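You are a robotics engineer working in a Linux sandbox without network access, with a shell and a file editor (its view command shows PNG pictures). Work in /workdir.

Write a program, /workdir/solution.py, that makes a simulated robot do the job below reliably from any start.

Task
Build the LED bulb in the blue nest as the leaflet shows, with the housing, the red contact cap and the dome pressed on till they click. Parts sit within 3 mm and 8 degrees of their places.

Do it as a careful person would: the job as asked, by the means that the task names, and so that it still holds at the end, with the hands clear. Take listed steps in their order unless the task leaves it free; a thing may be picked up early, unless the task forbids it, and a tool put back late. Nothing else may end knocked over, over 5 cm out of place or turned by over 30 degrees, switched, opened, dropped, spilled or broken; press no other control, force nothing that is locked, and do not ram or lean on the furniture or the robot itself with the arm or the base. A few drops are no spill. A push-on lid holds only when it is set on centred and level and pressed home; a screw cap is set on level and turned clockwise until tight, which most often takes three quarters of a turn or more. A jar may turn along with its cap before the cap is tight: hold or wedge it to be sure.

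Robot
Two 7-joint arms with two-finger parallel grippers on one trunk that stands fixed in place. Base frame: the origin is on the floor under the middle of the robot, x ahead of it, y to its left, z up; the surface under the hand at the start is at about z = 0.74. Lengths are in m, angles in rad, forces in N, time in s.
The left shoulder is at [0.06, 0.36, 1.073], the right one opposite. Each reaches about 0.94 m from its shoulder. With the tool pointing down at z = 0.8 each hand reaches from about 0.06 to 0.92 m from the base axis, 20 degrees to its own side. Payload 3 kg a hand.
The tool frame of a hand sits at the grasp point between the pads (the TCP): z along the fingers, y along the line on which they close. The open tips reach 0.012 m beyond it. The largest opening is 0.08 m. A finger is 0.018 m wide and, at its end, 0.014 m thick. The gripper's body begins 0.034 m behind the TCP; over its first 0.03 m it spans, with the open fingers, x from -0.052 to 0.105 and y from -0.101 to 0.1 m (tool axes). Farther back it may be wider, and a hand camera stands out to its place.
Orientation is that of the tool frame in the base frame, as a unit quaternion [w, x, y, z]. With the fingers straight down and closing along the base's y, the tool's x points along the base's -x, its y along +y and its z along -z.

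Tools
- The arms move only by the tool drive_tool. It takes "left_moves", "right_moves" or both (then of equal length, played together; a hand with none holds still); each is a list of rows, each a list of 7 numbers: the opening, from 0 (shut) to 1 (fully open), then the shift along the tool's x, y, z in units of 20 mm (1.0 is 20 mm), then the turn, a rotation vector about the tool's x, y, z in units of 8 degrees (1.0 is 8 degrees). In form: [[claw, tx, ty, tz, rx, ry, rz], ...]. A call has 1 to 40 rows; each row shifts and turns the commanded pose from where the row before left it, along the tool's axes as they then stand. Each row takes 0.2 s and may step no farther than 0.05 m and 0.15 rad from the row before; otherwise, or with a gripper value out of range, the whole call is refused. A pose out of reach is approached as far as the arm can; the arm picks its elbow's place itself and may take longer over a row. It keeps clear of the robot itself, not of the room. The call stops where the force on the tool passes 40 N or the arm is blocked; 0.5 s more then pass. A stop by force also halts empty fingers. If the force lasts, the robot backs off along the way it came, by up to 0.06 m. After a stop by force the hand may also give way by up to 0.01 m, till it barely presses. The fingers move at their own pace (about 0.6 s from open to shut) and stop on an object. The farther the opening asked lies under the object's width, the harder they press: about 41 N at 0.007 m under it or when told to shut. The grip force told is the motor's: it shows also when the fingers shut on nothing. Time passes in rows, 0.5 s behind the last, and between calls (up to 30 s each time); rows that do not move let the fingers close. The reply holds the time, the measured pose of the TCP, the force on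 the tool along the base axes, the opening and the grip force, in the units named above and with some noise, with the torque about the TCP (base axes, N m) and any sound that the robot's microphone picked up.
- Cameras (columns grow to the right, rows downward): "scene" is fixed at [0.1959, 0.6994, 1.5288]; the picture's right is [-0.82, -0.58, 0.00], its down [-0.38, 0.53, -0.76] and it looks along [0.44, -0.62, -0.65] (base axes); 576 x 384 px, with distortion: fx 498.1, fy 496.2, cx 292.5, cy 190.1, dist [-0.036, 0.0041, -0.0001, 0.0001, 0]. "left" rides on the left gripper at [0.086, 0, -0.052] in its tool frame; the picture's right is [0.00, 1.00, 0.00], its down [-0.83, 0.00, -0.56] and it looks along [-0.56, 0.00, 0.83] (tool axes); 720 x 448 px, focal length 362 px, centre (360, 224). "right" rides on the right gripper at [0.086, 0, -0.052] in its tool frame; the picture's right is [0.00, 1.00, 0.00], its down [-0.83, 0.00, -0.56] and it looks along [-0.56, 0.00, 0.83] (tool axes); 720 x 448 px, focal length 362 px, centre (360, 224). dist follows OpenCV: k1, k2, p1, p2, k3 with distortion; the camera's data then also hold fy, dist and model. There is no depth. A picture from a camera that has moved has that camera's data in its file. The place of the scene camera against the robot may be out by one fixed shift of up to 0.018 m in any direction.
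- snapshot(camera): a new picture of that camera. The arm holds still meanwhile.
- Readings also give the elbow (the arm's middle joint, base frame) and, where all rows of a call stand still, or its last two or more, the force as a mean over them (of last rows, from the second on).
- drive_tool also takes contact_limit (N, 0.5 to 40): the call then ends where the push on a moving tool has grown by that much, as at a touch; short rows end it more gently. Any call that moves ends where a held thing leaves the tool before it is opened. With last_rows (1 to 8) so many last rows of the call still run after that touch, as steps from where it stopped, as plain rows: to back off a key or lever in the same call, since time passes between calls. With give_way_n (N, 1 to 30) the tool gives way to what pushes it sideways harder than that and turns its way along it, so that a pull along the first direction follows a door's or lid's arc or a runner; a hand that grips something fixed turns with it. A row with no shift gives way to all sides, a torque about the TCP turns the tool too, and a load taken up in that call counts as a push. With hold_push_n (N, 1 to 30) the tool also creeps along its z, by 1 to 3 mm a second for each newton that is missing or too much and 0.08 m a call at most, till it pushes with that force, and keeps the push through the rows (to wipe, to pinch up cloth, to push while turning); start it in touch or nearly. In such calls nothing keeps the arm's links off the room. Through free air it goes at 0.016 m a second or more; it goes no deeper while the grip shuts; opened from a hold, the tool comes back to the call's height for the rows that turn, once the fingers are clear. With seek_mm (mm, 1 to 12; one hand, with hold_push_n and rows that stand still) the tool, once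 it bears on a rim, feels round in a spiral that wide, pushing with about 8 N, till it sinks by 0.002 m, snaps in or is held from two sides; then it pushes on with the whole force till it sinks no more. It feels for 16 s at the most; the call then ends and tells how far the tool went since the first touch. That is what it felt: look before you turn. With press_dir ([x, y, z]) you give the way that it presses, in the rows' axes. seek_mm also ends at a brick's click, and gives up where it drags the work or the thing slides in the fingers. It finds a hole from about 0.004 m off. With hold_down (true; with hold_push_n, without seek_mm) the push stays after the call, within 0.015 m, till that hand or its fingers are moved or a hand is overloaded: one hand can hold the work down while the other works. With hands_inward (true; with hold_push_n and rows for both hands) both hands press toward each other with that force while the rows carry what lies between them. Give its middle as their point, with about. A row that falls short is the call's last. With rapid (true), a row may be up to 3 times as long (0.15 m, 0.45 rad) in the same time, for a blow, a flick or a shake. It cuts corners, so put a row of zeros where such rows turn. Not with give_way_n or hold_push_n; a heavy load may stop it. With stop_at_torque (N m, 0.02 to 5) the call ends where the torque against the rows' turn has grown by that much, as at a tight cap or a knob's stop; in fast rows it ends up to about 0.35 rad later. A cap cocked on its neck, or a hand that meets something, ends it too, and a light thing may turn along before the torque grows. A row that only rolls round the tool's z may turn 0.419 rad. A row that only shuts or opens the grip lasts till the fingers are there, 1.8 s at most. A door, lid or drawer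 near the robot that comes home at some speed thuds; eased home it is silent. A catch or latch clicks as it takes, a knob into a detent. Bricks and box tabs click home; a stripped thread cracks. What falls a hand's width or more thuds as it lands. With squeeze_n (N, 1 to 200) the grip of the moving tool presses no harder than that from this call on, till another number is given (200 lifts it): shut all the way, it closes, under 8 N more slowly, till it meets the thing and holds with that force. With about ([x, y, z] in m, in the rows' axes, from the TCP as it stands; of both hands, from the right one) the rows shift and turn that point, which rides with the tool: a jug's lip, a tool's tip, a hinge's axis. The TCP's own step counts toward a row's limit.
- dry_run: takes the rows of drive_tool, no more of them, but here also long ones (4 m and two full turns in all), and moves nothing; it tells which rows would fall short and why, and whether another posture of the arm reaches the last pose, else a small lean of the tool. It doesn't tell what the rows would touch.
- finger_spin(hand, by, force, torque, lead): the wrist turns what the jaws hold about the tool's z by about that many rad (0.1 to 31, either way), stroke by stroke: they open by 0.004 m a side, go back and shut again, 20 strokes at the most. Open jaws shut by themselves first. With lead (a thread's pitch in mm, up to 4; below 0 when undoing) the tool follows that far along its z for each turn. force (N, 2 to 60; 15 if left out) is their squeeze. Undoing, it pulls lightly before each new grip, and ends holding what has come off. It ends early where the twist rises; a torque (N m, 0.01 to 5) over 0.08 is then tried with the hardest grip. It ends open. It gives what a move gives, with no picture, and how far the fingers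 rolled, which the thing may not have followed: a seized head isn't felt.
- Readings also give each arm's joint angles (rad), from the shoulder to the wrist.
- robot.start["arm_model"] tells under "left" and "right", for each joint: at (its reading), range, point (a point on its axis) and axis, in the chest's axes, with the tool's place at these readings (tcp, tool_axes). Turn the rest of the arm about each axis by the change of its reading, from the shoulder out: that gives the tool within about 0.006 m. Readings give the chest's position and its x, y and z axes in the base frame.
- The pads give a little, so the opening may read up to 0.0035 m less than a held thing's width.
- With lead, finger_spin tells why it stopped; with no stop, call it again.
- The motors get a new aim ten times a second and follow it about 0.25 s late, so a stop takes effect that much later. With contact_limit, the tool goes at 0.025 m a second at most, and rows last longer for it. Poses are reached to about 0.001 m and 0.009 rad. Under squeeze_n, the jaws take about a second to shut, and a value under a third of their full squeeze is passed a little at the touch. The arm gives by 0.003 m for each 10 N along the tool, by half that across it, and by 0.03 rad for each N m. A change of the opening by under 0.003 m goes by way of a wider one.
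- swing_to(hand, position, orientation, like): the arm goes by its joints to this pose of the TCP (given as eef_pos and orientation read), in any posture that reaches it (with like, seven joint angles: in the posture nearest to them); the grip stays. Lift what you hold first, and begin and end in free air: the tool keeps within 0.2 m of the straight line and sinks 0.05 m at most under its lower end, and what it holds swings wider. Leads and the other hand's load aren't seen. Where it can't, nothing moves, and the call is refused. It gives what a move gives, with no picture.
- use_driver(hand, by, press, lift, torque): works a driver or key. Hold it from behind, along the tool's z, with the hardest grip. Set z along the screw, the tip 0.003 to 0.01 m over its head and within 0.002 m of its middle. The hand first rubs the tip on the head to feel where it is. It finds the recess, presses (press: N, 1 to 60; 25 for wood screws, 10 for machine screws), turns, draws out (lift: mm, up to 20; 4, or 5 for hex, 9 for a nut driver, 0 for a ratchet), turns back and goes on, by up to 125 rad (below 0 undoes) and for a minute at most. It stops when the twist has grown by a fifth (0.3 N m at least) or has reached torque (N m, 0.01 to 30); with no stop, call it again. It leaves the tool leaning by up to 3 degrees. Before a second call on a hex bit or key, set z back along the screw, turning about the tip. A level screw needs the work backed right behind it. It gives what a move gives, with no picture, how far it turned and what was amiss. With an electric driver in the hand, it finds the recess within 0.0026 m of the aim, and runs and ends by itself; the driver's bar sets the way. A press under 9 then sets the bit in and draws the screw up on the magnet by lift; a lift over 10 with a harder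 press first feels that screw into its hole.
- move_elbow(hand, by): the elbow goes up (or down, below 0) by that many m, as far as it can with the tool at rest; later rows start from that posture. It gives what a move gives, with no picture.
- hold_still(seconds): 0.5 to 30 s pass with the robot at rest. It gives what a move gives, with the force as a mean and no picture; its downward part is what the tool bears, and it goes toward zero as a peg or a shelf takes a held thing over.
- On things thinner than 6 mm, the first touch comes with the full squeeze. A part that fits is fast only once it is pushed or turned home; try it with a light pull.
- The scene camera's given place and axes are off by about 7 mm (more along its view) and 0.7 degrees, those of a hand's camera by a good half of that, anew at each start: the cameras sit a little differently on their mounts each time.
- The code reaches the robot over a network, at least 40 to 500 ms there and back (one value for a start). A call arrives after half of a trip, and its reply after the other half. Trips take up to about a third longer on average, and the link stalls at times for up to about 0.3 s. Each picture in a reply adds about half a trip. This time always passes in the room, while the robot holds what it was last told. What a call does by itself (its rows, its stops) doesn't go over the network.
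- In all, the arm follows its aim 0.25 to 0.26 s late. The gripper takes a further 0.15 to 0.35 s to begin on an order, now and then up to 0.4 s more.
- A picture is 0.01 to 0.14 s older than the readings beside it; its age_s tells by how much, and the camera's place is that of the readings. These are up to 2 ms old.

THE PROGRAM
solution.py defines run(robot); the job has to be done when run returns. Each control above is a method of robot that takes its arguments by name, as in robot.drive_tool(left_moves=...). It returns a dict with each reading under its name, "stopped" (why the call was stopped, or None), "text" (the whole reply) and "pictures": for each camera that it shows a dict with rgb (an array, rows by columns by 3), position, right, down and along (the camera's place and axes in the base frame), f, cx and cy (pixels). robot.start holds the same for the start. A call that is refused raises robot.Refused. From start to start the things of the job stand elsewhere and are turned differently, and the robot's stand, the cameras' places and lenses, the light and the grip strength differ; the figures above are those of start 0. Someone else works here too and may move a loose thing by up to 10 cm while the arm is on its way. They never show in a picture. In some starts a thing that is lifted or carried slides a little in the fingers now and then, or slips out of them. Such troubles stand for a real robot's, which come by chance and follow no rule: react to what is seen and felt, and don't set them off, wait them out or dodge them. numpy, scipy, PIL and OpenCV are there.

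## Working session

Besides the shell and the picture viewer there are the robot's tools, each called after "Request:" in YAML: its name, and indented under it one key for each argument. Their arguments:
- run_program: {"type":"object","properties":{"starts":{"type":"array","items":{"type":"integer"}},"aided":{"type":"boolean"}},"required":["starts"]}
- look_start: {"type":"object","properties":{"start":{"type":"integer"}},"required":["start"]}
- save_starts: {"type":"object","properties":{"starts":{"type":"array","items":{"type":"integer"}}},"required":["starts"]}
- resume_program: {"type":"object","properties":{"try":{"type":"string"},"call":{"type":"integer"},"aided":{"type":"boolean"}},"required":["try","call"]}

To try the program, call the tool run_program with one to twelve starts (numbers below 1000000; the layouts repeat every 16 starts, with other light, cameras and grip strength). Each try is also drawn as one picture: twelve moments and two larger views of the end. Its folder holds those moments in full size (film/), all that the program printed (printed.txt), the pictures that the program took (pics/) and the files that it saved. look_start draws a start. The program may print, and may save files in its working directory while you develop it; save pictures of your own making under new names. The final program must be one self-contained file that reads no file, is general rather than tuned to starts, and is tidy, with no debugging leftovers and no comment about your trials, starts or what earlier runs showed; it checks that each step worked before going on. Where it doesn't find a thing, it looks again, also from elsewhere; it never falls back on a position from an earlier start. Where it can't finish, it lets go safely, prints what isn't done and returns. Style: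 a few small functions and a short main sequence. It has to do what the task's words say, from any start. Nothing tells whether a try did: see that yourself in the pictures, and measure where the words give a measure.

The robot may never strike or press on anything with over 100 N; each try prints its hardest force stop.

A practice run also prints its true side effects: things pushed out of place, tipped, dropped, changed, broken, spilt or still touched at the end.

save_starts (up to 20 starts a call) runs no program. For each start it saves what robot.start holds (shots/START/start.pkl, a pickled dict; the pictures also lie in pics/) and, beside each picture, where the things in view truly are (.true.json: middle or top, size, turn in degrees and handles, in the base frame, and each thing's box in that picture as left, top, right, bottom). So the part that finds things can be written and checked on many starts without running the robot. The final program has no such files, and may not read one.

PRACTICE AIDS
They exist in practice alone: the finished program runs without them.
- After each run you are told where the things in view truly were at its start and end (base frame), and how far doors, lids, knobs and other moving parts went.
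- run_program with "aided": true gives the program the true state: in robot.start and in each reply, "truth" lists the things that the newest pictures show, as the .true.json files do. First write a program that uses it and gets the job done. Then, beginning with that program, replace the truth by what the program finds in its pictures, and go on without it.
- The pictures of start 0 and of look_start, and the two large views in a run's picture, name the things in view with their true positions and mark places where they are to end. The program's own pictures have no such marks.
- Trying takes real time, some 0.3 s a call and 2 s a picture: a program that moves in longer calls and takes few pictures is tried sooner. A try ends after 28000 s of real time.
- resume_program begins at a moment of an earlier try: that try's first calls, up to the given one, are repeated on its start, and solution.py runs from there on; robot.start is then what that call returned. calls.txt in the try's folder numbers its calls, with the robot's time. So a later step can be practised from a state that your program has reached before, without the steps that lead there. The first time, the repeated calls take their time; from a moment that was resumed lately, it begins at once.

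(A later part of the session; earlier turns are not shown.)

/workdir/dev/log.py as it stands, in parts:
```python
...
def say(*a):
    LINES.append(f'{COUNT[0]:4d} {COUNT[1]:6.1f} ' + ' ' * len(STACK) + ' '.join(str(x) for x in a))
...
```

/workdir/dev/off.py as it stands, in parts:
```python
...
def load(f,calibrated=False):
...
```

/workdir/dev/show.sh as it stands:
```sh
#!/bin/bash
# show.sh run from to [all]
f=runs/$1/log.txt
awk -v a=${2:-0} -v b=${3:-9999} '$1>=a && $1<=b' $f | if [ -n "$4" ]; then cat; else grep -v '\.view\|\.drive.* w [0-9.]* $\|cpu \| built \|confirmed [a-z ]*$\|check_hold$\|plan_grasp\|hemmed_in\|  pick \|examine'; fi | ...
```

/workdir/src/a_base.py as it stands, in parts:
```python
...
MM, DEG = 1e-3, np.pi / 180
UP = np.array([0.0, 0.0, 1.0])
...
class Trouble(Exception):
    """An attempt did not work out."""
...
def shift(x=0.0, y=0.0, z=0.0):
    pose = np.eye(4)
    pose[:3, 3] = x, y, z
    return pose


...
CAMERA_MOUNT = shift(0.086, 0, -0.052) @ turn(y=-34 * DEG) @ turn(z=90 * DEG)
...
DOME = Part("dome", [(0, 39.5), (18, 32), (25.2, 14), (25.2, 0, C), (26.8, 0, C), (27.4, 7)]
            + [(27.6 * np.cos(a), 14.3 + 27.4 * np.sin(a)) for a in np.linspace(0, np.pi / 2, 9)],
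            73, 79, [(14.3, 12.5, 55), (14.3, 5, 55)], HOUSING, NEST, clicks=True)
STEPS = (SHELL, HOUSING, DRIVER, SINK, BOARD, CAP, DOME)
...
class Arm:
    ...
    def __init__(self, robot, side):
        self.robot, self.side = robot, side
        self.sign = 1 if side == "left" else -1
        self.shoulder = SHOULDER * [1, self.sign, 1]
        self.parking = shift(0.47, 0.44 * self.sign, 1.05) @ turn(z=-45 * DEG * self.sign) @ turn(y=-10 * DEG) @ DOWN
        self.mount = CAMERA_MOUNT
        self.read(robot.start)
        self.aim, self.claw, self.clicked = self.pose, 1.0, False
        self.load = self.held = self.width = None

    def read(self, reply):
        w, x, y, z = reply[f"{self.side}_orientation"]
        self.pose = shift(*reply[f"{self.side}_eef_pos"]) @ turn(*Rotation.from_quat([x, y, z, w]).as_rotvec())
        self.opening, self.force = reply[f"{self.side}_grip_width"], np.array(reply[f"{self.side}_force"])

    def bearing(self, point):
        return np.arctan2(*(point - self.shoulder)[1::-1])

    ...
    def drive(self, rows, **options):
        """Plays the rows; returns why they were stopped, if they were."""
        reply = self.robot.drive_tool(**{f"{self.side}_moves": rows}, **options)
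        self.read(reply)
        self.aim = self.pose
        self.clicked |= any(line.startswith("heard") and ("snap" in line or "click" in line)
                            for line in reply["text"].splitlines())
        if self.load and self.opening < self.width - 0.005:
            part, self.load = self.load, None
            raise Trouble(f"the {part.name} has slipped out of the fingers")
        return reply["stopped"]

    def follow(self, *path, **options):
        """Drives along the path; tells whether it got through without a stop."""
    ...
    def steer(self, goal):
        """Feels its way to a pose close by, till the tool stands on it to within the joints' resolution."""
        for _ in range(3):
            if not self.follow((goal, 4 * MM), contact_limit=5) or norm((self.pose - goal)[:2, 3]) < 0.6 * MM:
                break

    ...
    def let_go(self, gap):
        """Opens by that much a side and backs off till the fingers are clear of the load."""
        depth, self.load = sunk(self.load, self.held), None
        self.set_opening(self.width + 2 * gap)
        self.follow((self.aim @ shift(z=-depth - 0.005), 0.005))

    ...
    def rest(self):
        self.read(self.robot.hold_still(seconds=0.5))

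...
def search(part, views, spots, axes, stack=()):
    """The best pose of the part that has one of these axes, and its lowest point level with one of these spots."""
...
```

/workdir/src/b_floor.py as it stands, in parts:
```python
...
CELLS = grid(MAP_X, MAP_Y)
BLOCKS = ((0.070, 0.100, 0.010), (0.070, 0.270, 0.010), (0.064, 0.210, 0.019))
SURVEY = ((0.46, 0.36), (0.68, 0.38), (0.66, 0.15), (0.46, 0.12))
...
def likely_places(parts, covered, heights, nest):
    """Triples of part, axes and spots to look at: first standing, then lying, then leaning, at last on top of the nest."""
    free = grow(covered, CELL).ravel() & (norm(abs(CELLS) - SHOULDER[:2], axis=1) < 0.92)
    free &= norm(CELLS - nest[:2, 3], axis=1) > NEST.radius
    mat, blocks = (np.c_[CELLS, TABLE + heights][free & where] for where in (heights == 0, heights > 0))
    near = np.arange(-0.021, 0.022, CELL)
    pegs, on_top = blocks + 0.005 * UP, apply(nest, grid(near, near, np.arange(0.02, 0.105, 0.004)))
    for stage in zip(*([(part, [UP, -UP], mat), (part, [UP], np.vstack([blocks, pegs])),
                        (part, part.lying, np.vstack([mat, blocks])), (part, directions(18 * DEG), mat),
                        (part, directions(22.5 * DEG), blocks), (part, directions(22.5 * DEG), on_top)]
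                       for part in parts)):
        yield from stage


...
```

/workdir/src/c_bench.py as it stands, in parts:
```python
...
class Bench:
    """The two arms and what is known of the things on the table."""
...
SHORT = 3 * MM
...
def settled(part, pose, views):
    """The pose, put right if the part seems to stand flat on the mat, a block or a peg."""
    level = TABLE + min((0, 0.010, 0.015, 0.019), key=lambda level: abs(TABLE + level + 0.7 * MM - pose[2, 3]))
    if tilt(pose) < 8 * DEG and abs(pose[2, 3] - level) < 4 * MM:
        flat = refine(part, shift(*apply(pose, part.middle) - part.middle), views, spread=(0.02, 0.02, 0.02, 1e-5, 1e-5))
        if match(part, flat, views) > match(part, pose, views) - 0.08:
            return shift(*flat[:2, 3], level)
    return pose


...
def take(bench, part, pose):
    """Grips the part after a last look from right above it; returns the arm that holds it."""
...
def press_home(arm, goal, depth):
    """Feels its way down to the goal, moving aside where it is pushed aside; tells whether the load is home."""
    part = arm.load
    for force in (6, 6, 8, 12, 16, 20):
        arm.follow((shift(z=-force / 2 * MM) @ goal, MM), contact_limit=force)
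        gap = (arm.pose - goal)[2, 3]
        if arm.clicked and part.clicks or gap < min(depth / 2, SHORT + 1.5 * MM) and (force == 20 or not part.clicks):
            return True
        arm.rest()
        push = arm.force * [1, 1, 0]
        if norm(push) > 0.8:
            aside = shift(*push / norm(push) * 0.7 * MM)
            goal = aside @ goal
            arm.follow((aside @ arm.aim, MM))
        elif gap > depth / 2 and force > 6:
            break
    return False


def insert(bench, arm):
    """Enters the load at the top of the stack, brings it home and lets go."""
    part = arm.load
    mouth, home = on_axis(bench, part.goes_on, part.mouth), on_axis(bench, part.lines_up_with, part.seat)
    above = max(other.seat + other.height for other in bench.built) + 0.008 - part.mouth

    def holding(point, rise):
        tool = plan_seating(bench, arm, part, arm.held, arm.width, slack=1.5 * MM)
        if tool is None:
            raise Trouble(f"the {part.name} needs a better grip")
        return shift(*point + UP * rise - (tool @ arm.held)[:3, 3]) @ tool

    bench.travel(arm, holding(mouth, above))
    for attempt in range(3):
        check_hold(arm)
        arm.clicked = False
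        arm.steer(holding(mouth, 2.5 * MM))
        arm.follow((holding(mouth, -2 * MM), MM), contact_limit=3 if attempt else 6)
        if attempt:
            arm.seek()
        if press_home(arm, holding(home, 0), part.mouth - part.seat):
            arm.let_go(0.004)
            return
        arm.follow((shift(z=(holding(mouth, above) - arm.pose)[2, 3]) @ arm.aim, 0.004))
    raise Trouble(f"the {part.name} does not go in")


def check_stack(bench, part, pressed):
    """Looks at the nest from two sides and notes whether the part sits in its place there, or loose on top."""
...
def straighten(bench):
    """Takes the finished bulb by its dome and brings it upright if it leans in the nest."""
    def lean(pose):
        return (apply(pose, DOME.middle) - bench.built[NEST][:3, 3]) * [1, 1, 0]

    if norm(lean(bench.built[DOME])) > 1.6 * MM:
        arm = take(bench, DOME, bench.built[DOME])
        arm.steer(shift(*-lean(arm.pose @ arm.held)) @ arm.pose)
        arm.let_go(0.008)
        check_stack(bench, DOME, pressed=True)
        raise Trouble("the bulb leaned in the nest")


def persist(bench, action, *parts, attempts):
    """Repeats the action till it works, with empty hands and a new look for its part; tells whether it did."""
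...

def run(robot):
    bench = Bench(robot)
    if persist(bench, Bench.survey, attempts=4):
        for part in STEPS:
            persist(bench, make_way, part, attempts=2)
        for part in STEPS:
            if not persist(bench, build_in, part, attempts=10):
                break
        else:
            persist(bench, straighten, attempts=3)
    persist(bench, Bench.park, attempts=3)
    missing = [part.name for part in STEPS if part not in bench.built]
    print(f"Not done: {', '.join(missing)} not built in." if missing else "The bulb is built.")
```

```bash
cd /workdir && dev/show.sh 021_start160 240 345 | grep -v "^[0-9]* \. .* stopped in row" | cut -c1-170 | head -70
```

```text
240 build_in driver
242 .move_ l 0 {'hand': 'left', 'by': 0.1} [469. 440.6 1051.6] F [0.2 -0.4 0.9] w 61.3 [0.0, -0.44, -0.24, 2.59, 0.07, 0.88, -1.04]
245 driver at [658.7 -140.5 781.7] tilt 0.3 ERR [0.7 -0.5 -0.3] tt 0 age 0 match [0.83]
246 cost 4.5 right yaw 15 skew -0 roll 0 gap 8 tips 49.0 direct True
249 driver at [658.9 -140.4 781.8] tilt 0.1 ERR [0.9 -0.4 -0.2] tt 0 age 0 match [0.81]
252 held [0.8 0. 60.6] axis [-0. 0.] driver at [659.1 -141.3 784.3] tilt 0.1 ERR [1.1 -1.3 2.3] tt 0 age 3
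252 insert
255 held [0.4 0. 63.] axis [-0.5 0.] driver at [640.2 150.3 857.6] tilt 0.6 ERR [1.2 0.3 -0.4] tt 0 age 0
258 press_home
261 check_stack driver
267 build_in heat sink
269 .move_ r 0 {'hand': 'right', 'by': 0.1} [470.4 -439.2 1046.8] F [0.3 0.1 -0.1] w 16.6 [-0.55, -0.43, 0.3, 2.58, 0.36, 0.92, -1.27]
272 heat sink at [567.7 61.6 747.9] tilt 0.6 ERR [0.7 -0.4 -0.1] tt 0 age 0 match [0.9]
273 cost 0.3 left yaw -0 skew -0 roll 0 gap 8 tips 4.0 direct True
276 heat sink at [567.5 61.7 748.2] tilt 0.0 ERR [0.5 -0.3 0.2] tt 0 age 0 match [0.89]
279 held [0.5 0. 16.6] axis [-0.1 0.] heat sink at [567.5 61.1 748.8] tilt 0.0 ERR [0.5 -0.9 0.8] tt 0 age 3
279 insert
282 held [0.3 0. 22.] axis [-0.1 0.] heat sink at [638.9 149.4 851.] tilt 0.3 ERR [-0.1 -0.6 -0.] tt 0 age 0
284 press_home
287 check_stack heat sink
293 build_in diode board
295 .move_ l 0 {'hand': 'left', 'by': 0.1} [469.5 439.7 1048.8] F [-0.7 -0.2 0.6] w 52.4 [-0.02, -0.43, -0.21, 2.6, 0.08, 0.87, -1.05]
298 diode board at [660.7 -62.6 759.8] tilt 0.2 ERR [-0.3 0.4 0.8] tt 0 age 0 match [0.83]
300 .move_ r 0 {'hand': 'right', 'by': 0.1} [469.7 -439.4 1053.4] F [-0.2 0.9 -0.7] w 16.6 [-0.58, -0.44, 0.32, 2.57, 0.37, 0.94, -1.28]
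301 cost 1.3 left yaw -30 skew -0 roll 0 gap 8 tips 3.0 direct True
304 diode board at [660.4 -62.6 759.6] tilt 0.0 ERR [-0.6 0.4 0.6] tt 0 age 0 match [0.87]
307 held [0.1 0. 14.7] axis [-0. 0.] diode board at [660.5 -62.5 759.8] tilt 0.4 ERR [-0.5 0.5 0.8] tt 0 age 3
307 insert
310 held [-0.1 0. 18.3] axis [0.6 0.] diode board at [640.8 148.5 849.5] tilt 0.5 ERR [0.8 -0.5 -0.5] tt 0 age 0
312 press_home
315 check_stack diode board
321 build_in contact cap
323 .move_ l 0 {'hand': 'left', 'by': 0.1} [470.1 440.2 1053.1] F [-0.4 -0.1 0.2] w 27.6 [0.05, -0.44, -0.29, 2.58, 0.03, 0.89, -1.02]
326 contact cap at [651.1 -22.7 753.4] tilt 0.6 ERR [0.1 0.3 0.4] tt 0 age 0 match [0.98]
328 .move_ r 0 {'hand': 'right', 'by': 0.1} [468.4 -440.8 1051.4] F [-0.2 -0.2 -0.1] w 16.6 [-0.6, -0.45, 0.34, 2.58, 0.37, 0.93, -1.28]
329 cost 0.5 left yaw -30 skew -0 roll 0 gap 8 tips 2.5 direct True
332 contact cap at [650.6 -22.8 753.4] tilt 0.0 ERR [-0.4 0.2 0.4] tt 0 age 0 match [0.99]
335 held [-0.3 0. 15.1] axis [-0.1 0.] contact cap at [650.8 -22.4 755.8] tilt 0.1 ERR [-0.2 0.6 2.8] tt 0 age 3
335 insert
338 held [-0.8 0. 17.9] axis [-0.1 0.] contact cap at [641.4 149.2 852.] tilt 0.1 ERR [0.4 -0.8 -1.] tt 0 age 0
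342 press_home
345 check_stack contact cap
```

```bash
cd /workdir && python - <<'EOF'
import json,glob,pickle,collections
import numpy as np
f=sorted(glob.glob('shots/*/pics/*scene*.true.json'))[0]
d=json.load(open(f))
for t in (d if isinstance(d,list) else d.get('things',d)):
    print(t)
# heights of upright parts seen in aided runs
H=collections.defaultdict(set)
for r in sorted(glob.glob('runs/02[01]*/views.pkl')):
    for v in pickle.load(open(r,'rb')):
        if 'examine' in v['tag']:
            for t in v['truth'] or []:
                if t.get('tilt')==0 and t['name'] in ('contact cap','driver','screw shell','heat sink','diode board','opal dome','lamp housing') and t['centre'][2]<0.79: H[t['name']].add(t['centre'][2])
print({k:sorted(v) for k,v in H.items()})
EOF
```

```text
{'name': 'screw shell', 'centre': [0.716, 0.197, 0.753], 'size': [0.026, 0.026, 0.026], 'yaw': 103.0, 'tilt': 0, 'foot_top_z': [0.74, 0.766], 'box': [228, 244, 242, 259]}
{'name': 'driver', 'centre': [0.739, 0.478, 0.774], 'size': [0.018, 0.018, 0.068], 'yaw': 54.0, 'tilt': 0, 'foot_top_z': [0.74, 0.808], 'box': [111, 324, 128, 351]}
{'name': 'heat sink', 'centre': [0.608, -0.116, 0.753], 'size': [0.044, 0.044, 0.017], 'yaw': 177.0, 'tilt': 15, 'foot_top_z': [0.739, 0.767]}
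{'name': 'diode board', 'centre': [0.661, -0.063, 0.759], 'size': [0.042, 0.042, 0.009], 'yaw': -95.0, 'tilt': 0, 'foot_top_z': [0.755, 0.764]}
{'name': 'lamp housing', 'centre': [0.519, 0.163, 0.764], 'size': [0.053, 0.053, 0.048], 'yaw': 130.0, 'tilt': 0, 'foot_top_z': [0.74, 0.788], 'box': [311, 265, 339, 295]}
{'name': 'contact cap', 'centre': [0.582, 0.075, 0.745], 'size': [0.018, 0.018, 0.011], 'yaw': 51.0, 'tilt': 0, 'foot_top_z': [0.74, 0.751]}
{'name': 'opal dome', 'centre': [0.478, -0.244, 0.761], 'size': [0.055, 0.055, 0.042], 'yaw': 114.0, 'tilt': 0, 'foot_top_z': [0.74, 0.781], 'box': [419, 175, 443, 197]}
{'name': 'drilled parts holder', 'centre': [0.64, 0.36, 0.749], 'size': [0.21, 0.064, 0.019], 'yaw': -90.0, 'tilt': 0, 'foot_top_z': [0.74, 0.759], 'box': [152, 278, 259, 382]}
{'name': 'pegged parts holder', 'centre': [0.658, -0.093, 0.75], 'size': [0.27, 0.07, 0.02], 'yaw': -95.0, 'tilt': 0, 'foot_top_z': [0.74, 0.76]}
{'screw shell': [0.753, 0.763, 0.767, 0.772], 'driver': [0.774, 0.782], 'diode board': [0.744, 0.752, 0.759], 'lamp housing': [0.764, 0.772], 'contact cap': [0.745, 0.753, 0.755, 0.764], 'opal dome': [0.761, 0.769, 0.78], 'heat sink': [0.748, 0.756, 0.767]}
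```

```bash
cd /workdir && cat > dev/t23.py <<'EOF'
import glob,re,collections,sys
R=collections.defaultdict(list)
for d in sorted(sum((glob.glob('runs/'+a+'*/log.txt') for a in sys.argv[1:]),[])):
    part=None; seq=None
    for l in open(d):
        t=re.sub(r' +',' ',' '.join(l.split()[2:])).replace('[ ','[')
        if t.startswith('build_in'): part=t[9:]
        if t.startswith('press_home'): seq=[]
        elif seq is not None:
            if t.startswith('.drive'):
                m=re.search(r"'contact_limit': (\d+)",t); z=re.search(r'\[([\d. -]+?) ?\] F \[([\d. -]+?) ?\]',t)
                if m or 'snap' in t: seq.append((m[1] if m else 'x')+':'+z[1].split()[2]+'/'+z[2].split()[2]+('S' if 'snap' in t else '')+('t' if 'TOUCH' in t else ''))
            elif not t.startswith('.rest'):
                R[part].append((d[5:17],seq)); seq=None
for p in ('housing','contact cap','dome'):
    print(p,collections.Counter(tuple(x.split(':')[0]+('S' if 'S' in x else '') for x in s) for d,s in R[p]))
    for d,s in R[p]:
        if len(s)>2 or not any('S' in x for x in s): print('   ',d,*s)
    print('   e.g.',[s for d,s in R[p][:8]])
EOF
python dev/t23.py 017 018 019 020 021
```

```text
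housing Counter({('6S',): 38, ('6', 'xS', '6'): 1})
    021_start162 6:813.9/3.4 x:813./2.8S 6:812.9/7.3
   e.g. [['6:812.5/3.8S'], ['6:812.8/0.3St'], ['6:812.3/0.4St'], ['6:812.9/0.3St'], ['6:813.1/2.3St'], ['6:812./4.9S'], ['6:812.2/0.2St'], ['6:812.8/4.4S']]
contact cap Counter({('6S',): 39})
   e.g. [['6:849.1/5.3S'], ['6:850.7/1.9St'], ['6:848.9/5.1S'], ['6:850./2.2St'], ['6:850.4/4.S'], ['6:849.3/1.4St'], ['6:850.2/5.6S'], ['6:849./5.6S']]
dome Counter({('6S',): 30, ('6S', '8'): 8, ('6', '6', '8', '12', '16', '20', 'xS'): 1})
    021_start163 6:832.5/0.6t 6:832.3/1.5t 8:832.2/1.1t 12:830.9/2.1t 16:830.5/2.3t 20:828.4/21.9 x:826.8/-0.3S
   e.g. [['6:826.1/1.5St'], ['6:828.1/0.7St'], ['6:827.7/0.6St'], ['6:826.4/0.3St'], ['6:827.8/0.8St'], ['6:827.7/5.7S'], ['6:826.6/0.2St'], ['6:826.9/5.5S']]
```

```bash
cd /workdir && python - <<'EOF'
def sub(f,*pairs):
    s=open(f).read()
    for a,b in pairs:
        assert s.count(a)==1,(f,a,s.count(a))
        s=s.replace(a,b)
    open(f,'w').write(s)
sub('src/a_base.py',
('''        self.mount = CAMERA_MOUNT
        self.read(robot.start)
        self.aim, self.claw, self.clicked = self.pose, 1.0, False
''','''        self.mount, self.claw, self.clicked = CAMERA_MOUNT, 1.0, False
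        self.read(robot.start)
        self.aim = self.pose
'''),
('''np.array(reply[f"{self.side}_force"])
''','''np.array(reply[f"{self.side}_force"])
        self.clicked |= any(line.startswith("heard") and ("snap" in line or "click" in line)
                            for line in reply["text"].splitlines())
'''),
('''        self.clicked |= any(line.startswith("heard") and ("snap" in line or "click" in line)
                            for line in reply["text"].splitlines())
        if self.load and''','''        if self.load and'''))
sub('src/b_floor.py',
('(0.070, 0.270, 0.010)','(0.070, 0.270, 0.008)'),
('blocks + 0.005 * UP','blocks + 0.007 * UP'))
sub('src/c_bench.py',
('(0, 0.010, 0.015, 0.019)','(0, 0.008, 0.010, 0.015, 0.019)'),
('''        gap = (arm.pose - goal)[2, 3]
        if arm.clicked and part.clicks or gap < min(depth / 2, SHORT + 1.5 * MM) and (force == 20 or not part.clicks):
            return True
        arm.rest()
        push = arm.force * [1, 1, 0]
        if norm(push) > 0.8:
            aside = shift(*push / norm(push) * 0.7 * MM)
            goal = aside @ goal
            arm.follow((aside @ arm.aim, MM))
        elif gap > depth / 2 and force > 6:
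            break
    return False
''','''        arm.rest()
        gap, push = (arm.pose - goal)[2, 3], arm.force * [1, 1, 0]
        if arm.clicked and part.clicks or gap < min(depth / 2, SHORT + 1.5 * MM) and (force == 20 or not part.clicks):
            return True
        if gap > depth / 2 and force > (8 if norm(push) > 0.8 else 6):
            break
        if norm(push) > 0.8:
            aside = shift(*push / norm(push) * 0.7 * MM)
            goal = aside @ goal
            arm.follow((aside @ arm.aim, MM))
    return False
'''),
('''        if press_home(arm, holding(home, 0), part.mouth - part.seat):
''','''        is_home = press_home(arm, holding(home, 0), part.mouth - part.seat)
        if is_home and (arm.clicked or not part.clicks or attempt):
'''),
('''    if norm(lean(bench.built[DOME])) > 1.6 * MM:
        arm = take(bench, DOME, bench.built[DOME])
        arm.steer(shift(*-lean(arm.pose @ arm.held)) @ arm.pose)
        arm.let_go(0.008)
        check_stack(bench, DOME, pressed=True)
        raise Trouble("the bulb leaned in the nest")
''','''    if norm(lean(bench.built[DOME])) > 1.8 * MM:
        arm = take(bench, DOME, bench.built[DOME])
        arm.steer(shift(*-lean(arm.pose @ arm.held)) @ arm.pose)
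        arm.let_go(0.008)
        check_stack(bench, DOME, pressed=True)
    if norm(lean(bench.built[DOME])) > 1.8 * MM:
        raise Trouble("the bulb leans in the nest")
'''),
('''def run(robot):
    bench = Bench(robot)
    if persist(bench, Bench.survey, attempts=4):
        for part in STEPS:
            persist(bench, make_way, part, attempts=2)
        for part in STEPS:
            if not persist(bench, build_in, part, attempts=10):
                break
        else:
            persist(bench, straighten, attempts=3)
    persist(bench, Bench.park, attempts=3)
    missing = [part.name for part in STEPS if part not in bench.built]
    print(f"Not done: {', '.join(missing)} not built in." if missing else "The bulb is built.")
''','''def build(bench):
    """Does the job as far as it goes; tells how it ended."""
    if not persist(bench, Bench.survey, attempts=4):
        return "Not done: the nest was not found, so no part is built in."
    for part in STEPS:
        persist(bench, make_way, part, attempts=2)
    for done, part in enumerate(STEPS):
        if not persist(bench, build_in, part, attempts=10):
            return f"Not done: {', '.join(part.name for part in STEPS[done:])} not built in."
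    if not persist(bench, straighten, attempts=4):
        return "Not done: the bulb is built, but it leans in the nest."
    return "The bulb is built."


def run(robot):
    bench = Bench(robot)
    outcome = build(bench)
    persist(bench, Bench.park, attempts=3)
    print(outcome)
'''))
EOF
cat dev/e4.py
cat > dev/e6.py <<'EOF'
# the first insertion of each part aims 1.5 to 3 mm off
plain_on_axis, plain_insert, OFF, SEEN6 = on_axis, insert, [np.zeros(3)], set()
RNG6 = []
def on_axis(bench, part, height): return plain_on_axis(bench, part, height) + OFF[0]
def insert(bench, arm):
    if not RNG6: RNG6.append(np.random.default_rng(int(bench.robot.start['pictures']['left']['rgb'].astype(np.int64).sum())))
    rng = RNG6[0]; a = rng.random() * 6.283
    OFF[0] = np.zeros(3) if arm.load in SEEN6 else np.array([np.cos(a), np.sin(a), 0]) * rng.uniform(1.5, 3) * MM
    SEEN6.add(arm.load); say('DROP aim off', arm.load.name, OFF[0] * 1e3)
    return plain_insert(bench, arm)
EOF
./build.sh dev/e6.py; python - <<'EOF'
import pickle,glob
s=pickle.load(open(sorted(glob.glob('/workdir/shots/*/start.pkl'))[0],'rb')); print(list(s)); print(s['text'][:200])
EOF
```

```text
plain_let_go = Arm.let_go
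def bent_let_go(arm, gap):
    if arm.load is DOME and STACK[-1] == 'insert':
        a = np.random.default_rng(COUNT[0]).random() * 6.28
        arm.follow((shift(.0035 * np.cos(a), .0035 * np.sin(a)) @ arm.aim, MM), contact_limit=8); say('BENT')
    plain_let_go(arm, gap)
Arm.let_go = bent_let_go
1317 solution.py
['stopped', 'text', 'clock', 'left_eef_pos', 'left_orientation', 'left_force', 'left_wrist_torque', 'left_grip_width', 'left_finger_force', 'left_joint angles', 'left_elbow', 'right_eef_pos', 'right_orientation', 'right_force', 'right_wrist_torque', 'right_grip_width', 'right_finger_force', 'right_joint angles', 'right_elbow', 'chest position', 'chest axes', 'pictures', 'arm_model']
clock: 0.0
left_eef_pos: [0.4613, 0.2372, 0.992]
left_orientation: [0.0, 0.0, 1.0, 0.0]
left_force: [-0.5, 0.7, -0.2]
left_wrist_torque: [-0.01, 0.01, 0.0]
left_grip_width: 0.0801
left_finger_force: 0
```

```bash
cd /workdir && diff -u src_021/c_bench.py src/c_bench.py | grep -c '^[+-]' && grep -n "def build\b\|def build(" src/c_bench.py && grep -n "def lying" src/a_base.py && ./build.sh dev/e6.py && tail -12 solution.py | head -5
```

```text
49
462:def build(bench):
102:    def lying(self):
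1317 solution.py
        open('log.txt', 'w').write('\n'.join(LINES) + '\n')
        pickle.dump(VIEWS, open('views.pkl', 'wb')); pickle.dump(STATES, open('states.pkl', 'wb'))
# the first insertion of each part aims 1.5 to 3 mm off
plain_on_axis, plain_insert, OFF, SEEN6 = on_axis, insert, [np.zeros(3)], set()
RNG6 = []
```

Request:
run_program:
  starts: [209,211,212,213,214,215,216,218]
  aided: true

```text
start 209: the program ran to its end; ended at 528 s after 255 calls; force stops 0; side effects: none; picture: runs/023_start209/film.png
truly, at the start (base frame, m): screw shell middle [0.537, -0.031, 0.752], turned 98.0 degrees; driver middle [0.6, -0.097, 0.774], turned -36.0 degrees; heat sink middle [0.462, 0.023, 0.748], turned 148.0 degrees; diode board middle [0.492, -0.174, 0.759], turned -93.0 degrees; lamp housing middle [0.452, 0.228, 0.764], turned 149.0 degrees; contact cap middle [0.693, -0.019, 0.745], turned 50.0 degrees; opal dome middle [0.634, -0.25, 0.761], turned 38.0 degrees; drilled parts holder middle [0.59, 0.21, 0.749], turned -90.0 degrees; pegged parts holder middle [0.49, -0.204, 0.75], turned -93.0 degrees; leaflet middle [0.837, 0.096, 0.873], turned -87.0 degrees
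truly, at the end (base frame, m): screw shell middle [0.59, 0.0, 0.767], turned 135.0 degrees; driver middle [0.59, -0.001, 0.807], turned -32.0 degrees; heat sink middle [0.59, 0.0, 0.822], turned 158.0 degrees; lamp housing middle [0.59, 0.0, 0.795], turned 130.0 degrees; contact cap middle [0.59, -0.001, 0.841], turned 54.0 degrees; opal dome middle [0.59, 0.0, 0.834], turned 57.0 degrees; pegged parts holder middle [0.49, -0.204, 0.75], turned -93.0 degrees; drilled parts holder middle [0.59, 0.21, 0.749], turned -90.0 degrees
The bulb is built.

start 211: the program ran to its end; ended at 624 s after 299 calls; force stops 0; side effects: none; picture: runs/023_start211/film.png
truly, at the start (base frame, m): screw shell middle [0.694, 0.032, 0.753], turned -114.0 degrees; driver middle [0.749, 0.056, 0.774], turned 104.0 degrees; heat sink middle [0.619, -0.014, 0.754], turned 61.0 degrees; diode board middle [0.61, -0.214, 0.759], turned -81.0 degrees; lamp housing middle [0.763, -0.068, 0.764], turned -37.0 degrees; contact cap middle [0.686, -0.231, 0.745], turned -2.0 degrees; opal dome middle [0.675, -0.371, 0.765], turned 56.0 degrees; drilled parts holder middle [0.64, 0.26, 0.749], turned -90.0 degrees; leaflet middle [0.925, 0.04, 0.873], turned -92.0 degrees; pegged parts holder middle [0.615, -0.244, 0.75], turned -81.0 degrees
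truly, at the end (base frame, m): screw shell middle [0.64, 0.05, 0.767], turned -109.0 degrees; lamp housing middle [0.64, 0.05, 0.795], turned -30.0 degrees; opal dome middle [0.64, 0.05, 0.834], turned 123.0 degrees; drilled parts holder middle [0.64, 0.26, 0.749], turned -90.0 degrees; pegged parts holder middle [0.615, -0.244, 0.75], turned -81.0 degrees
Setback: the bulb leans in the nest.
The bulb is built.

start 212: the program ran to its end; ended at 480 s after 247 calls; force stops 0; side effects: none; picture: runs/023_start212/film.png
truly, at the start (base frame, m): screw shell middle [0.586, 0.237, 0.753], turned -90.0 degrees; driver middle [0.624, 0.349, 0.774], turned -110.0 degrees; heat sink middle [0.615, -0.211, 0.748], turned -32.0 degrees; diode board middle [0.745, -0.138, 0.759], turned -90.0 degrees; lamp housing middle [0.855, 0.105, 0.764], turned -90.0 degrees; contact cap middle [0.668, 0.087, 0.745], turned -66.0 degrees; opal dome middle [0.768, -0.412, 0.761], turned 74.0 degrees; drilled parts holder middle [0.74, 0.26, 0.749], turned -90.0 degrees; pegged parts holder middle [0.745, -0.168, 0.75], turned -90.0 degrees; leaflet middle [1.031, 0.143, 0.873], turned -81.0 degrees
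truly, at the end (base frame, m): screw shell middle [0.74, 0.05, 0.767], turned -98.0 degrees; heat sink middle [0.74, 0.049, 0.822], turned -15.0 degrees; diode board middle [0.74, 0.05, 0.831], turned -73.0 degrees; lamp housing middle [0.74, 0.05, 0.795], turned -97.0 degrees; contact cap middle [0.741, 0.05, 0.841], turned -104.0 degrees; opal dome middle [0.74, 0.05, 0.834], turned 111.0 degrees; drilled parts holder middle [0.74, 0.26, 0.749], turned -90.0 degrees
The bulb is built.

start 213: the program ran to its end; ended at 641 s after 349 calls; force stops 0; side effects: none; picture: runs/023_start213/film.png
truly, at the start (base frame, m): screw shell middle [0.579, 0.239, 0.753], turned 71.0 degrees; driver middle [0.748, 0.07, 0.774], turned -178.0 degrees; heat sink middle [0.742, 0.011, 0.748], turned 152.0 degrees; diode board middle [0.557, -0.106, 0.759], turned -79.0 degrees; lamp housing middle [0.487, 0.447, 0.764], turned -84.0 degrees; contact cap middle [0.596, 0.048, 0.749], turned -66.0 degrees; opal dome middle [0.729, -0.201, 0.761], turned 81.0 degrees; drilled parts holder middle [0.64, 0.31, 0.749], turned -90.0 degrees; pegged parts holder middle [0.563, -0.136, 0.75], turned -79.0 degrees; leaflet middle [0.9, 0.166, 0.873], turned -87.0 degrees
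truly, at the end (base frame, m): screw shell middle [0.64, 0.1, 0.767], turned 68.0 degrees; lamp housing middle [0.64, 0.1, 0.795], turned -116.0 degrees; opal dome middle [0.64, 0.1, 0.834], turned 103.0 degrees; drilled parts holder middle [0.64, 0.31, 0.749], turned -90.0 degrees; pegged parts holder middle [0.563, -0.136, 0.75], turned -79.0 degrees
Setback: the heat sink is not where it was seen.
Setback: the contact cap needs a better grip.
The bulb is built.

start 214: the program ran to its end; ended at 486 s after 266 calls; force stops 0; side effects: none; picture: runs/023_start214/film.png
truly, at the start (base frame, m): screw shell middle [0.531, 0.074, 0.753], turned -161.0 degrees; driver middle [0.734, -0.215, 0.774], turned -102.0 degrees; heat sink middle [0.751, 0.013, 0.748], turned -91.0 degrees; diode board middle [0.535, -0.258, 0.759], turned -81.0 degrees; lamp housing middle [0.531, -0.089, 0.764], turned -93.0 degrees; contact cap middle [0.734, -0.107, 0.745], turned 138.0 degrees; opal dome middle [0.715, -0.335, 0.761], turned 147.0 degrees; pegged parts holder middle [0.54, -0.287, 0.75], turned -81.0 degrees; drilled parts holder middle [0.64, 0.16, 0.749], turned -90.0 degrees
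truly, at the end (base frame, m): screw shell middle [0.64, -0.05, 0.767], turned -165.0 degrees; driver middle [0.639, -0.051, 0.807], turned -88.0 degrees; heat sink middle [0.639, -0.051, 0.822], turned -95.0 degrees; lamp housing middle [0.64, -0.05, 0.795], turned -94.0 degrees; contact cap middle [0.638, -0.051, 0.841], turned 154.0 degrees; opal dome middle [0.639, -0.051, 0.834], turned 175.0 degrees; pegged parts holder middle [0.54, -0.287, 0.75], turned -81.0 degrees; drilled parts holder middle [0.64, 0.16, 0.749], turned -90.0 degrees
The bulb is built.

start 215: the program ran to its end; ended at 724 s after 312 calls; force stops 0; side effects: none; picture: runs/023_start215/film.png
truly, at the start (base frame, m): screw shell middle [0.569, 0.186, 0.753], turned 19.0 degrees; driver middle [0.763, 0.068, 0.774], turned 112.0 degrees; heat sink middle [0.65, -0.476, 0.748], turned 177.0 degrees; diode board middle [0.618, -0.255, 0.759], turned -88.0 degrees; lamp housing middle [0.778, -0.092, 0.764], turned 22.0 degrees; contact cap middle [0.618, -0.102, 0.745], turned -107.0 degrees; opal dome middle [0.752, -0.314, 0.761], turned 135.0 degrees; pegged parts holder middle [0.619, -0.285, 0.75], turned -88.0 degrees; drilled parts holder middle [0.69, 0.16, 0.749], turned -90.0 degrees
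truly, at the end (base frame, m): screw shell middle [0.69, -0.05, 0.767], turned 3.0 degrees; driver middle [0.69, -0.05, 0.807], turned 107.0 degrees; lamp housing middle [0.69, -0.05, 0.795], turned 37.0 degrees; contact cap middle [0.69, -0.051, 0.841], turned -111.0 degrees; opal dome middle [0.69, -0.05, 0.834], turned 161.0 degrees; pegged parts holder middle [0.619, -0.285, 0.75], turned -88.0 degrees
Setback: the diode board does not go in.
The bulb is built.

start 216: the program ran to its end; ended at 538 s after 263 calls; force stops 0; side effects: none; picture: runs/023_start216/film.png
truly, at the start (base frame, m): screw shell middle [0.566, -0.072, 0.753], turned -59.0 degrees; driver middle [0.658, 0.029, 0.774], turned -126.0 degrees; heat sink middle [0.626, -0.481, 0.748], turned 99.0 degrees; diode board middle [0.637, -0.236, 0.759], turned -88.0 degrees; lamp housing middle [0.552, 0.202, 0.764], turned 108.0 degrees; contact cap middle [0.714, 0.029, 0.745], turned 105.0 degrees; opal dome middle [0.516, -0.212, 0.761], turned 10.0 degrees; drilled parts holder middle [0.64, 0.16, 0.749], turned -90.0 degrees; pegged parts holder middle [0.638, -0.266, 0.75], turned -88.0 degrees; leaflet middle [0.943, -0.001, 0.873], turned -91.0 degrees
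truly, at the end (base frame, m): screw shell middle [0.64, -0.05, 0.767], turned -61.0 degrees; heat sink middle [0.64, -0.051, 0.822], turned 141.0 degrees; diode board middle [0.64, -0.052, 0.831], turned -78.0 degrees; lamp housing middle [0.64, -0.051, 0.795], turned 87.0 degrees; contact cap middle [0.64, -0.051, 0.841], turned 69.0 degrees; opal dome middle [0.64, -0.051, 0.834], turned 22.0 degrees; pegged parts holder middle [0.638, -0.266, 0.75], turned -88.0 degrees; drilled parts holder middle [0.64, 0.16, 0.749], turned -90.0 degrees
The bulb is built.

start 218: the program ran to its end; ended at 1405 s after 688 calls; force stops 0; side effects: none; picture: runs/023_start218/film.png
truly, at the start (base frame, m): screw shell middle [0.77, 0.161, 0.753], turned -46.0 degrees; driver middle [0.777, 0.113, 0.774], turned 56.0 degrees; heat sink middle [0.616, -0.109, 0.755], turned -142.0 degrees; diode board middle [0.594, -0.288, 0.759], turned -76.0 degrees; lamp housing middle [0.519, 0.122, 0.764], turned -10.0 degrees; contact cap middle [0.734, -0.282, 0.745], turned 27.0 degrees; opal dome middle [0.475, -0.377, 0.761], turned 82.0 degrees; pegged parts holder middle [0.601, -0.317, 0.75], turned -76.0 degrees; drilled parts holder middle [0.577, 0.124, 0.749], turned -69.0 degrees; leaflet middle [0.943, -0.023, 0.873], turned -97.0 degrees
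truly, at the end (base frame, m): screw shell middle [0.64, -0.05, 0.767], turned -12.0 degrees; driver middle [0.639, -0.05, 0.807], turned 81.0 degrees; heat sink middle [0.639, -0.05, 0.822], turned -136.0 degrees; lamp housing middle [0.64, -0.05, 0.795], turned 22.0 degrees; opal dome middle [0.639, -0.051, 0.837], turned -170.0 degrees; pegged parts holder middle [0.601, -0.317, 0.75], turned -76.0 degrees; drilled parts holder middle [0.577, 0.124, 0.749], turned -69.0 degrees
Setback: there is no way to grip the heat sink.
Setback: the contact cap does not go in.
Setback: the contact cap does not go in.
Setback: the contact cap does not go in.
Setback: the contact cap does not go in.
Setback: the dome does not go in.
Setback: the bulb leans in the nest.
The bulb is built.
```

```bash
cd /workdir && python dev/sum.py 023 | sed 's/DROP aim off /@/g; s/contact cap/cap/g; s/diode board/board/g; s/heat sink/sink/g; s/screw shell/shell/g' | cut -c1-1300
```

```text
023_start209 | snaps 3 | 69 @shell [-0.7 2.5 0. ] | rest | 105 @housing [-2.2 -1.9 0. ] | rest | 132 @driver [0.8 -1.5 0. ] | rest | 160 @sink [0.1 -2.7 0. ] | rest | 187 @board [-1.5 -1.5 0. ] | rest | 212 @cap [1.2 -1.4 0. ] | 215 slide cap -2.1 -0.3 | rest | 238 @dome [1.5 1.8 0. ] | rest
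023_start211 | snaps 3 | 64 @shell [-0.2 -1.9 0. ] | rest | 97 @housing [-1.4 2.5 0. ] | rest | 123 ERR drive driver -1.7 -1.1 4.1 | 130 @driver [-0.5 1.8 0. ] | rest | 161 @sink [0.1 2. 0. ] | rest | 186 @board [1.9 0.4 0. ] | rest | 214 @cap [-1.2 1.1 0. ] | rest | 242 @dome [0.9 2.5 0. ] | rest | 261 ERR built sink -2.6 -0.8 -0.2 | 261 ERR built cap -2.6 -1.7 -0.2 | 281 ERR built driver -0.8 -4.6 0.3 | 281 ERR built sink -1.6 -6.8 -0.2 | 281 ERR built board -0.8 -8.6 -0.3 | 281 ERR built cap -1.6 -8.7 -0.2 | 281 ! bulb leans in the nest | 297 ERR built housing 0.9 4.2 0.4
023_start212 | snaps 3 | 64 @shell [-1.6 0.4 0. ] | rest | 94 @housing [1.4 -1.2 0. ] | rest | 119 @driver [-2.7 0.6 0. ] | 122 slide driver -1.2 2.0 | rest | 148 @sink [0.3 -2.3 0. ] | rest | 173 @board [-1.2 1.3 0. ] | rest | 202 @cap [2.8 -1. 0. ] | rest | 229 @dome [-2. -1. 0.] | rest
023_start213 | snaps 3 | 64 @shell [-0.9 1.5 0. ] | rest | 98 @housing [-1.8 -1.5 0. ] | rest | 132 @driver [1.8 -0.3 0. ] | rest | 153 sink match [0.08, 0.17] | 153 ERR heat  sink 7.4 41.2 13.  | 153 ! sink is not where it was seen | 195 @sink [-0.7 -1.4 0. ] | rest | 221 @board [1.4 -1.5 0. ] | rest | 242 SEEK | rest | 261 cost 56.0 left yaw 24 skew 70 roll 0 gap 8 tips 7.1 direct False | 267 @cap [0.3 -2.1 0. ] | 267 ! cap needs a better grip | 267 set_down | 282 @cap [0. 0. 0.] | rest | 311 @dome [1.1 2.1 0. ] | rest | 334 dome match [0.68]
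023_start214 | snaps 3 | 64 @shell [-1.3 1.1 0. ] | rest | 91 @housing [-1.3 1.4 0. ] | rest | 118 @driver [1.7 0.2 0. ] | rest | 147 @sink [1.1 1.7 0. ] | rest | 174 @board [1.7 -1.9 0. ] | rest | 205 @cap [-2. 0.7 0. ] | rest | 231 @dome [-3. 0.1 0. ] | rest | 254 SEEK | 254 stopped in row 2 (right hand): it sank and bears again, or is held fro | rest | 264 ERR built board 2.4 1.7 -0.2
023_start215 | snaps 3 | 64 @shell [-0.2 1.6 0. ] | 67 slide shell 0.1 2.1 | rest | 91 @housing [-0.6 2.1 0. ] | rest | 119 @driver [-2.3 0.5 0. ] | rest | 147 @sink [-1.8 1.6 0. ] | rest | 172 @board [1.3 2.7 0. ] | rest | 192 SEEK | rest | 204 SEEK | rest | 215 ! board does not go in | 215 set_down | 230 @board [0. 0. 0.] | rest | 256 @cap [-0.4 -2. 0. ] | rest | 283 @dome [-0.6 -1.5 0. ] | rest
023_start216 | snaps 3 | 66 @shell [0.8 2. 0. ] | rest | 102 @housing [0.8 -1.7 0. ] | rest | 130 @driver [-2.3 0.2 0. ] | rest | 157 @sink [-1.6 -0.2 0. ] | rest | 182 @board [-2.6 0.2 0. ] | 185 slide board 0.4 4.7 | rest | 213 @cap [1.2 1.3 0. ] | 216 slide cap -1.0 3.6 | rest | 241 @dome [-2.7 1. 0. ] | rest
023_start218 | snaps 2 | 54 ERR heat  sink -22.8 -177.6 -1.1 | 54 ERR diode board 21.6 178.2 -3.4 | 64 @shell [1.6 -2. 0. ] | rest | 82 slide shell -2.9 -2.0 | 87 SEEK | 87 stopped in row 2 (left hand): it sank and bears again, or is held from | rest | 107 @housing [1.5 -1.2 0. ] | rest | 134 @driver [2. 0.7 0. ] | rest | 159 sink match [0.56, 0.6] | 159 ERR heat  sink -22.4 -178.8 -6.7 | 159 TROUBLE there is no way to grip the sink | 206 @sink [0.9 -1.5 0. ] | rest | 231 @board [0.4 -2.5 0. ] | rest | 258 @cap [0.6 -2.4 0. ] | rest | 278 SEEK | rest | 293 SEEK | rest | 300 ! cap does not go in | 300 set_down | 315 @cap [0. 0. 0.] | rest | 333 SEEK | rest | 348 SEEK | rest | 356 ! cap does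 not go in | 356 set_down | 374 @cap [0. 0. 0.] | rest | 394 SEEK | rest | 406 SEEK | rest | 413 ! cap does not go in | 413 set_down | 428 @cap [0. 0. 0.] | rest | 450 SEEK | rest | 464 SEEK | rest | 471 ! cap does not go in | 471 set_down | 486 @cap [0. 0. 0.] | rest | 515 SEEK | rest | 537 ERR built housing -0.3 -4.8 0.4 | 537 ERR built driver 0.4 -7.9 0.3 | 537 ERR built sink 0.6 -11.3 0.8 | 537 ERR built board 0.2 -14.1 0.8 | 547 @dome [-2.3 -0.9 0. ] | rest | 565 SEEK | 565 stopped in row 2 (right hand): it sank and bears again, or is held fro | rest | 574 slide dome -3.8 -0.9 | 577 SEEK | 
```

```bash
cd /workdir && grep -n "build_in\|TROUBLE\|straighten" runs/023_start218/log.txt | awk '{$1="";$3=""; print}' | tr '\n' ';' | cut -c1-1500
```

```text
 54  build_in screw shell; 97  build_in housing; 124  build_in driver; 151  build_in heat sink; 159  TROUBLE there is no way to grip the heat sink; 159  build_in heat sink; 221  build_in diode board; 248  build_in contact cap; 300  TROUBLE the contact cap does not go in; 305  build_in contact cap; 356  TROUBLE the contact cap does not go in; 361  build_in contact cap; 413  TROUBLE the contact cap does not go in; 418  build_in contact cap; 471  TROUBLE the contact cap does not go in; 476  build_in contact cap; 537  build_in dome; 585  TROUBLE the dome does not go in; 590  build_in dome; 653  straighten; 670  TROUBLE the bulb leans in the nest; 670  straighten;
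```

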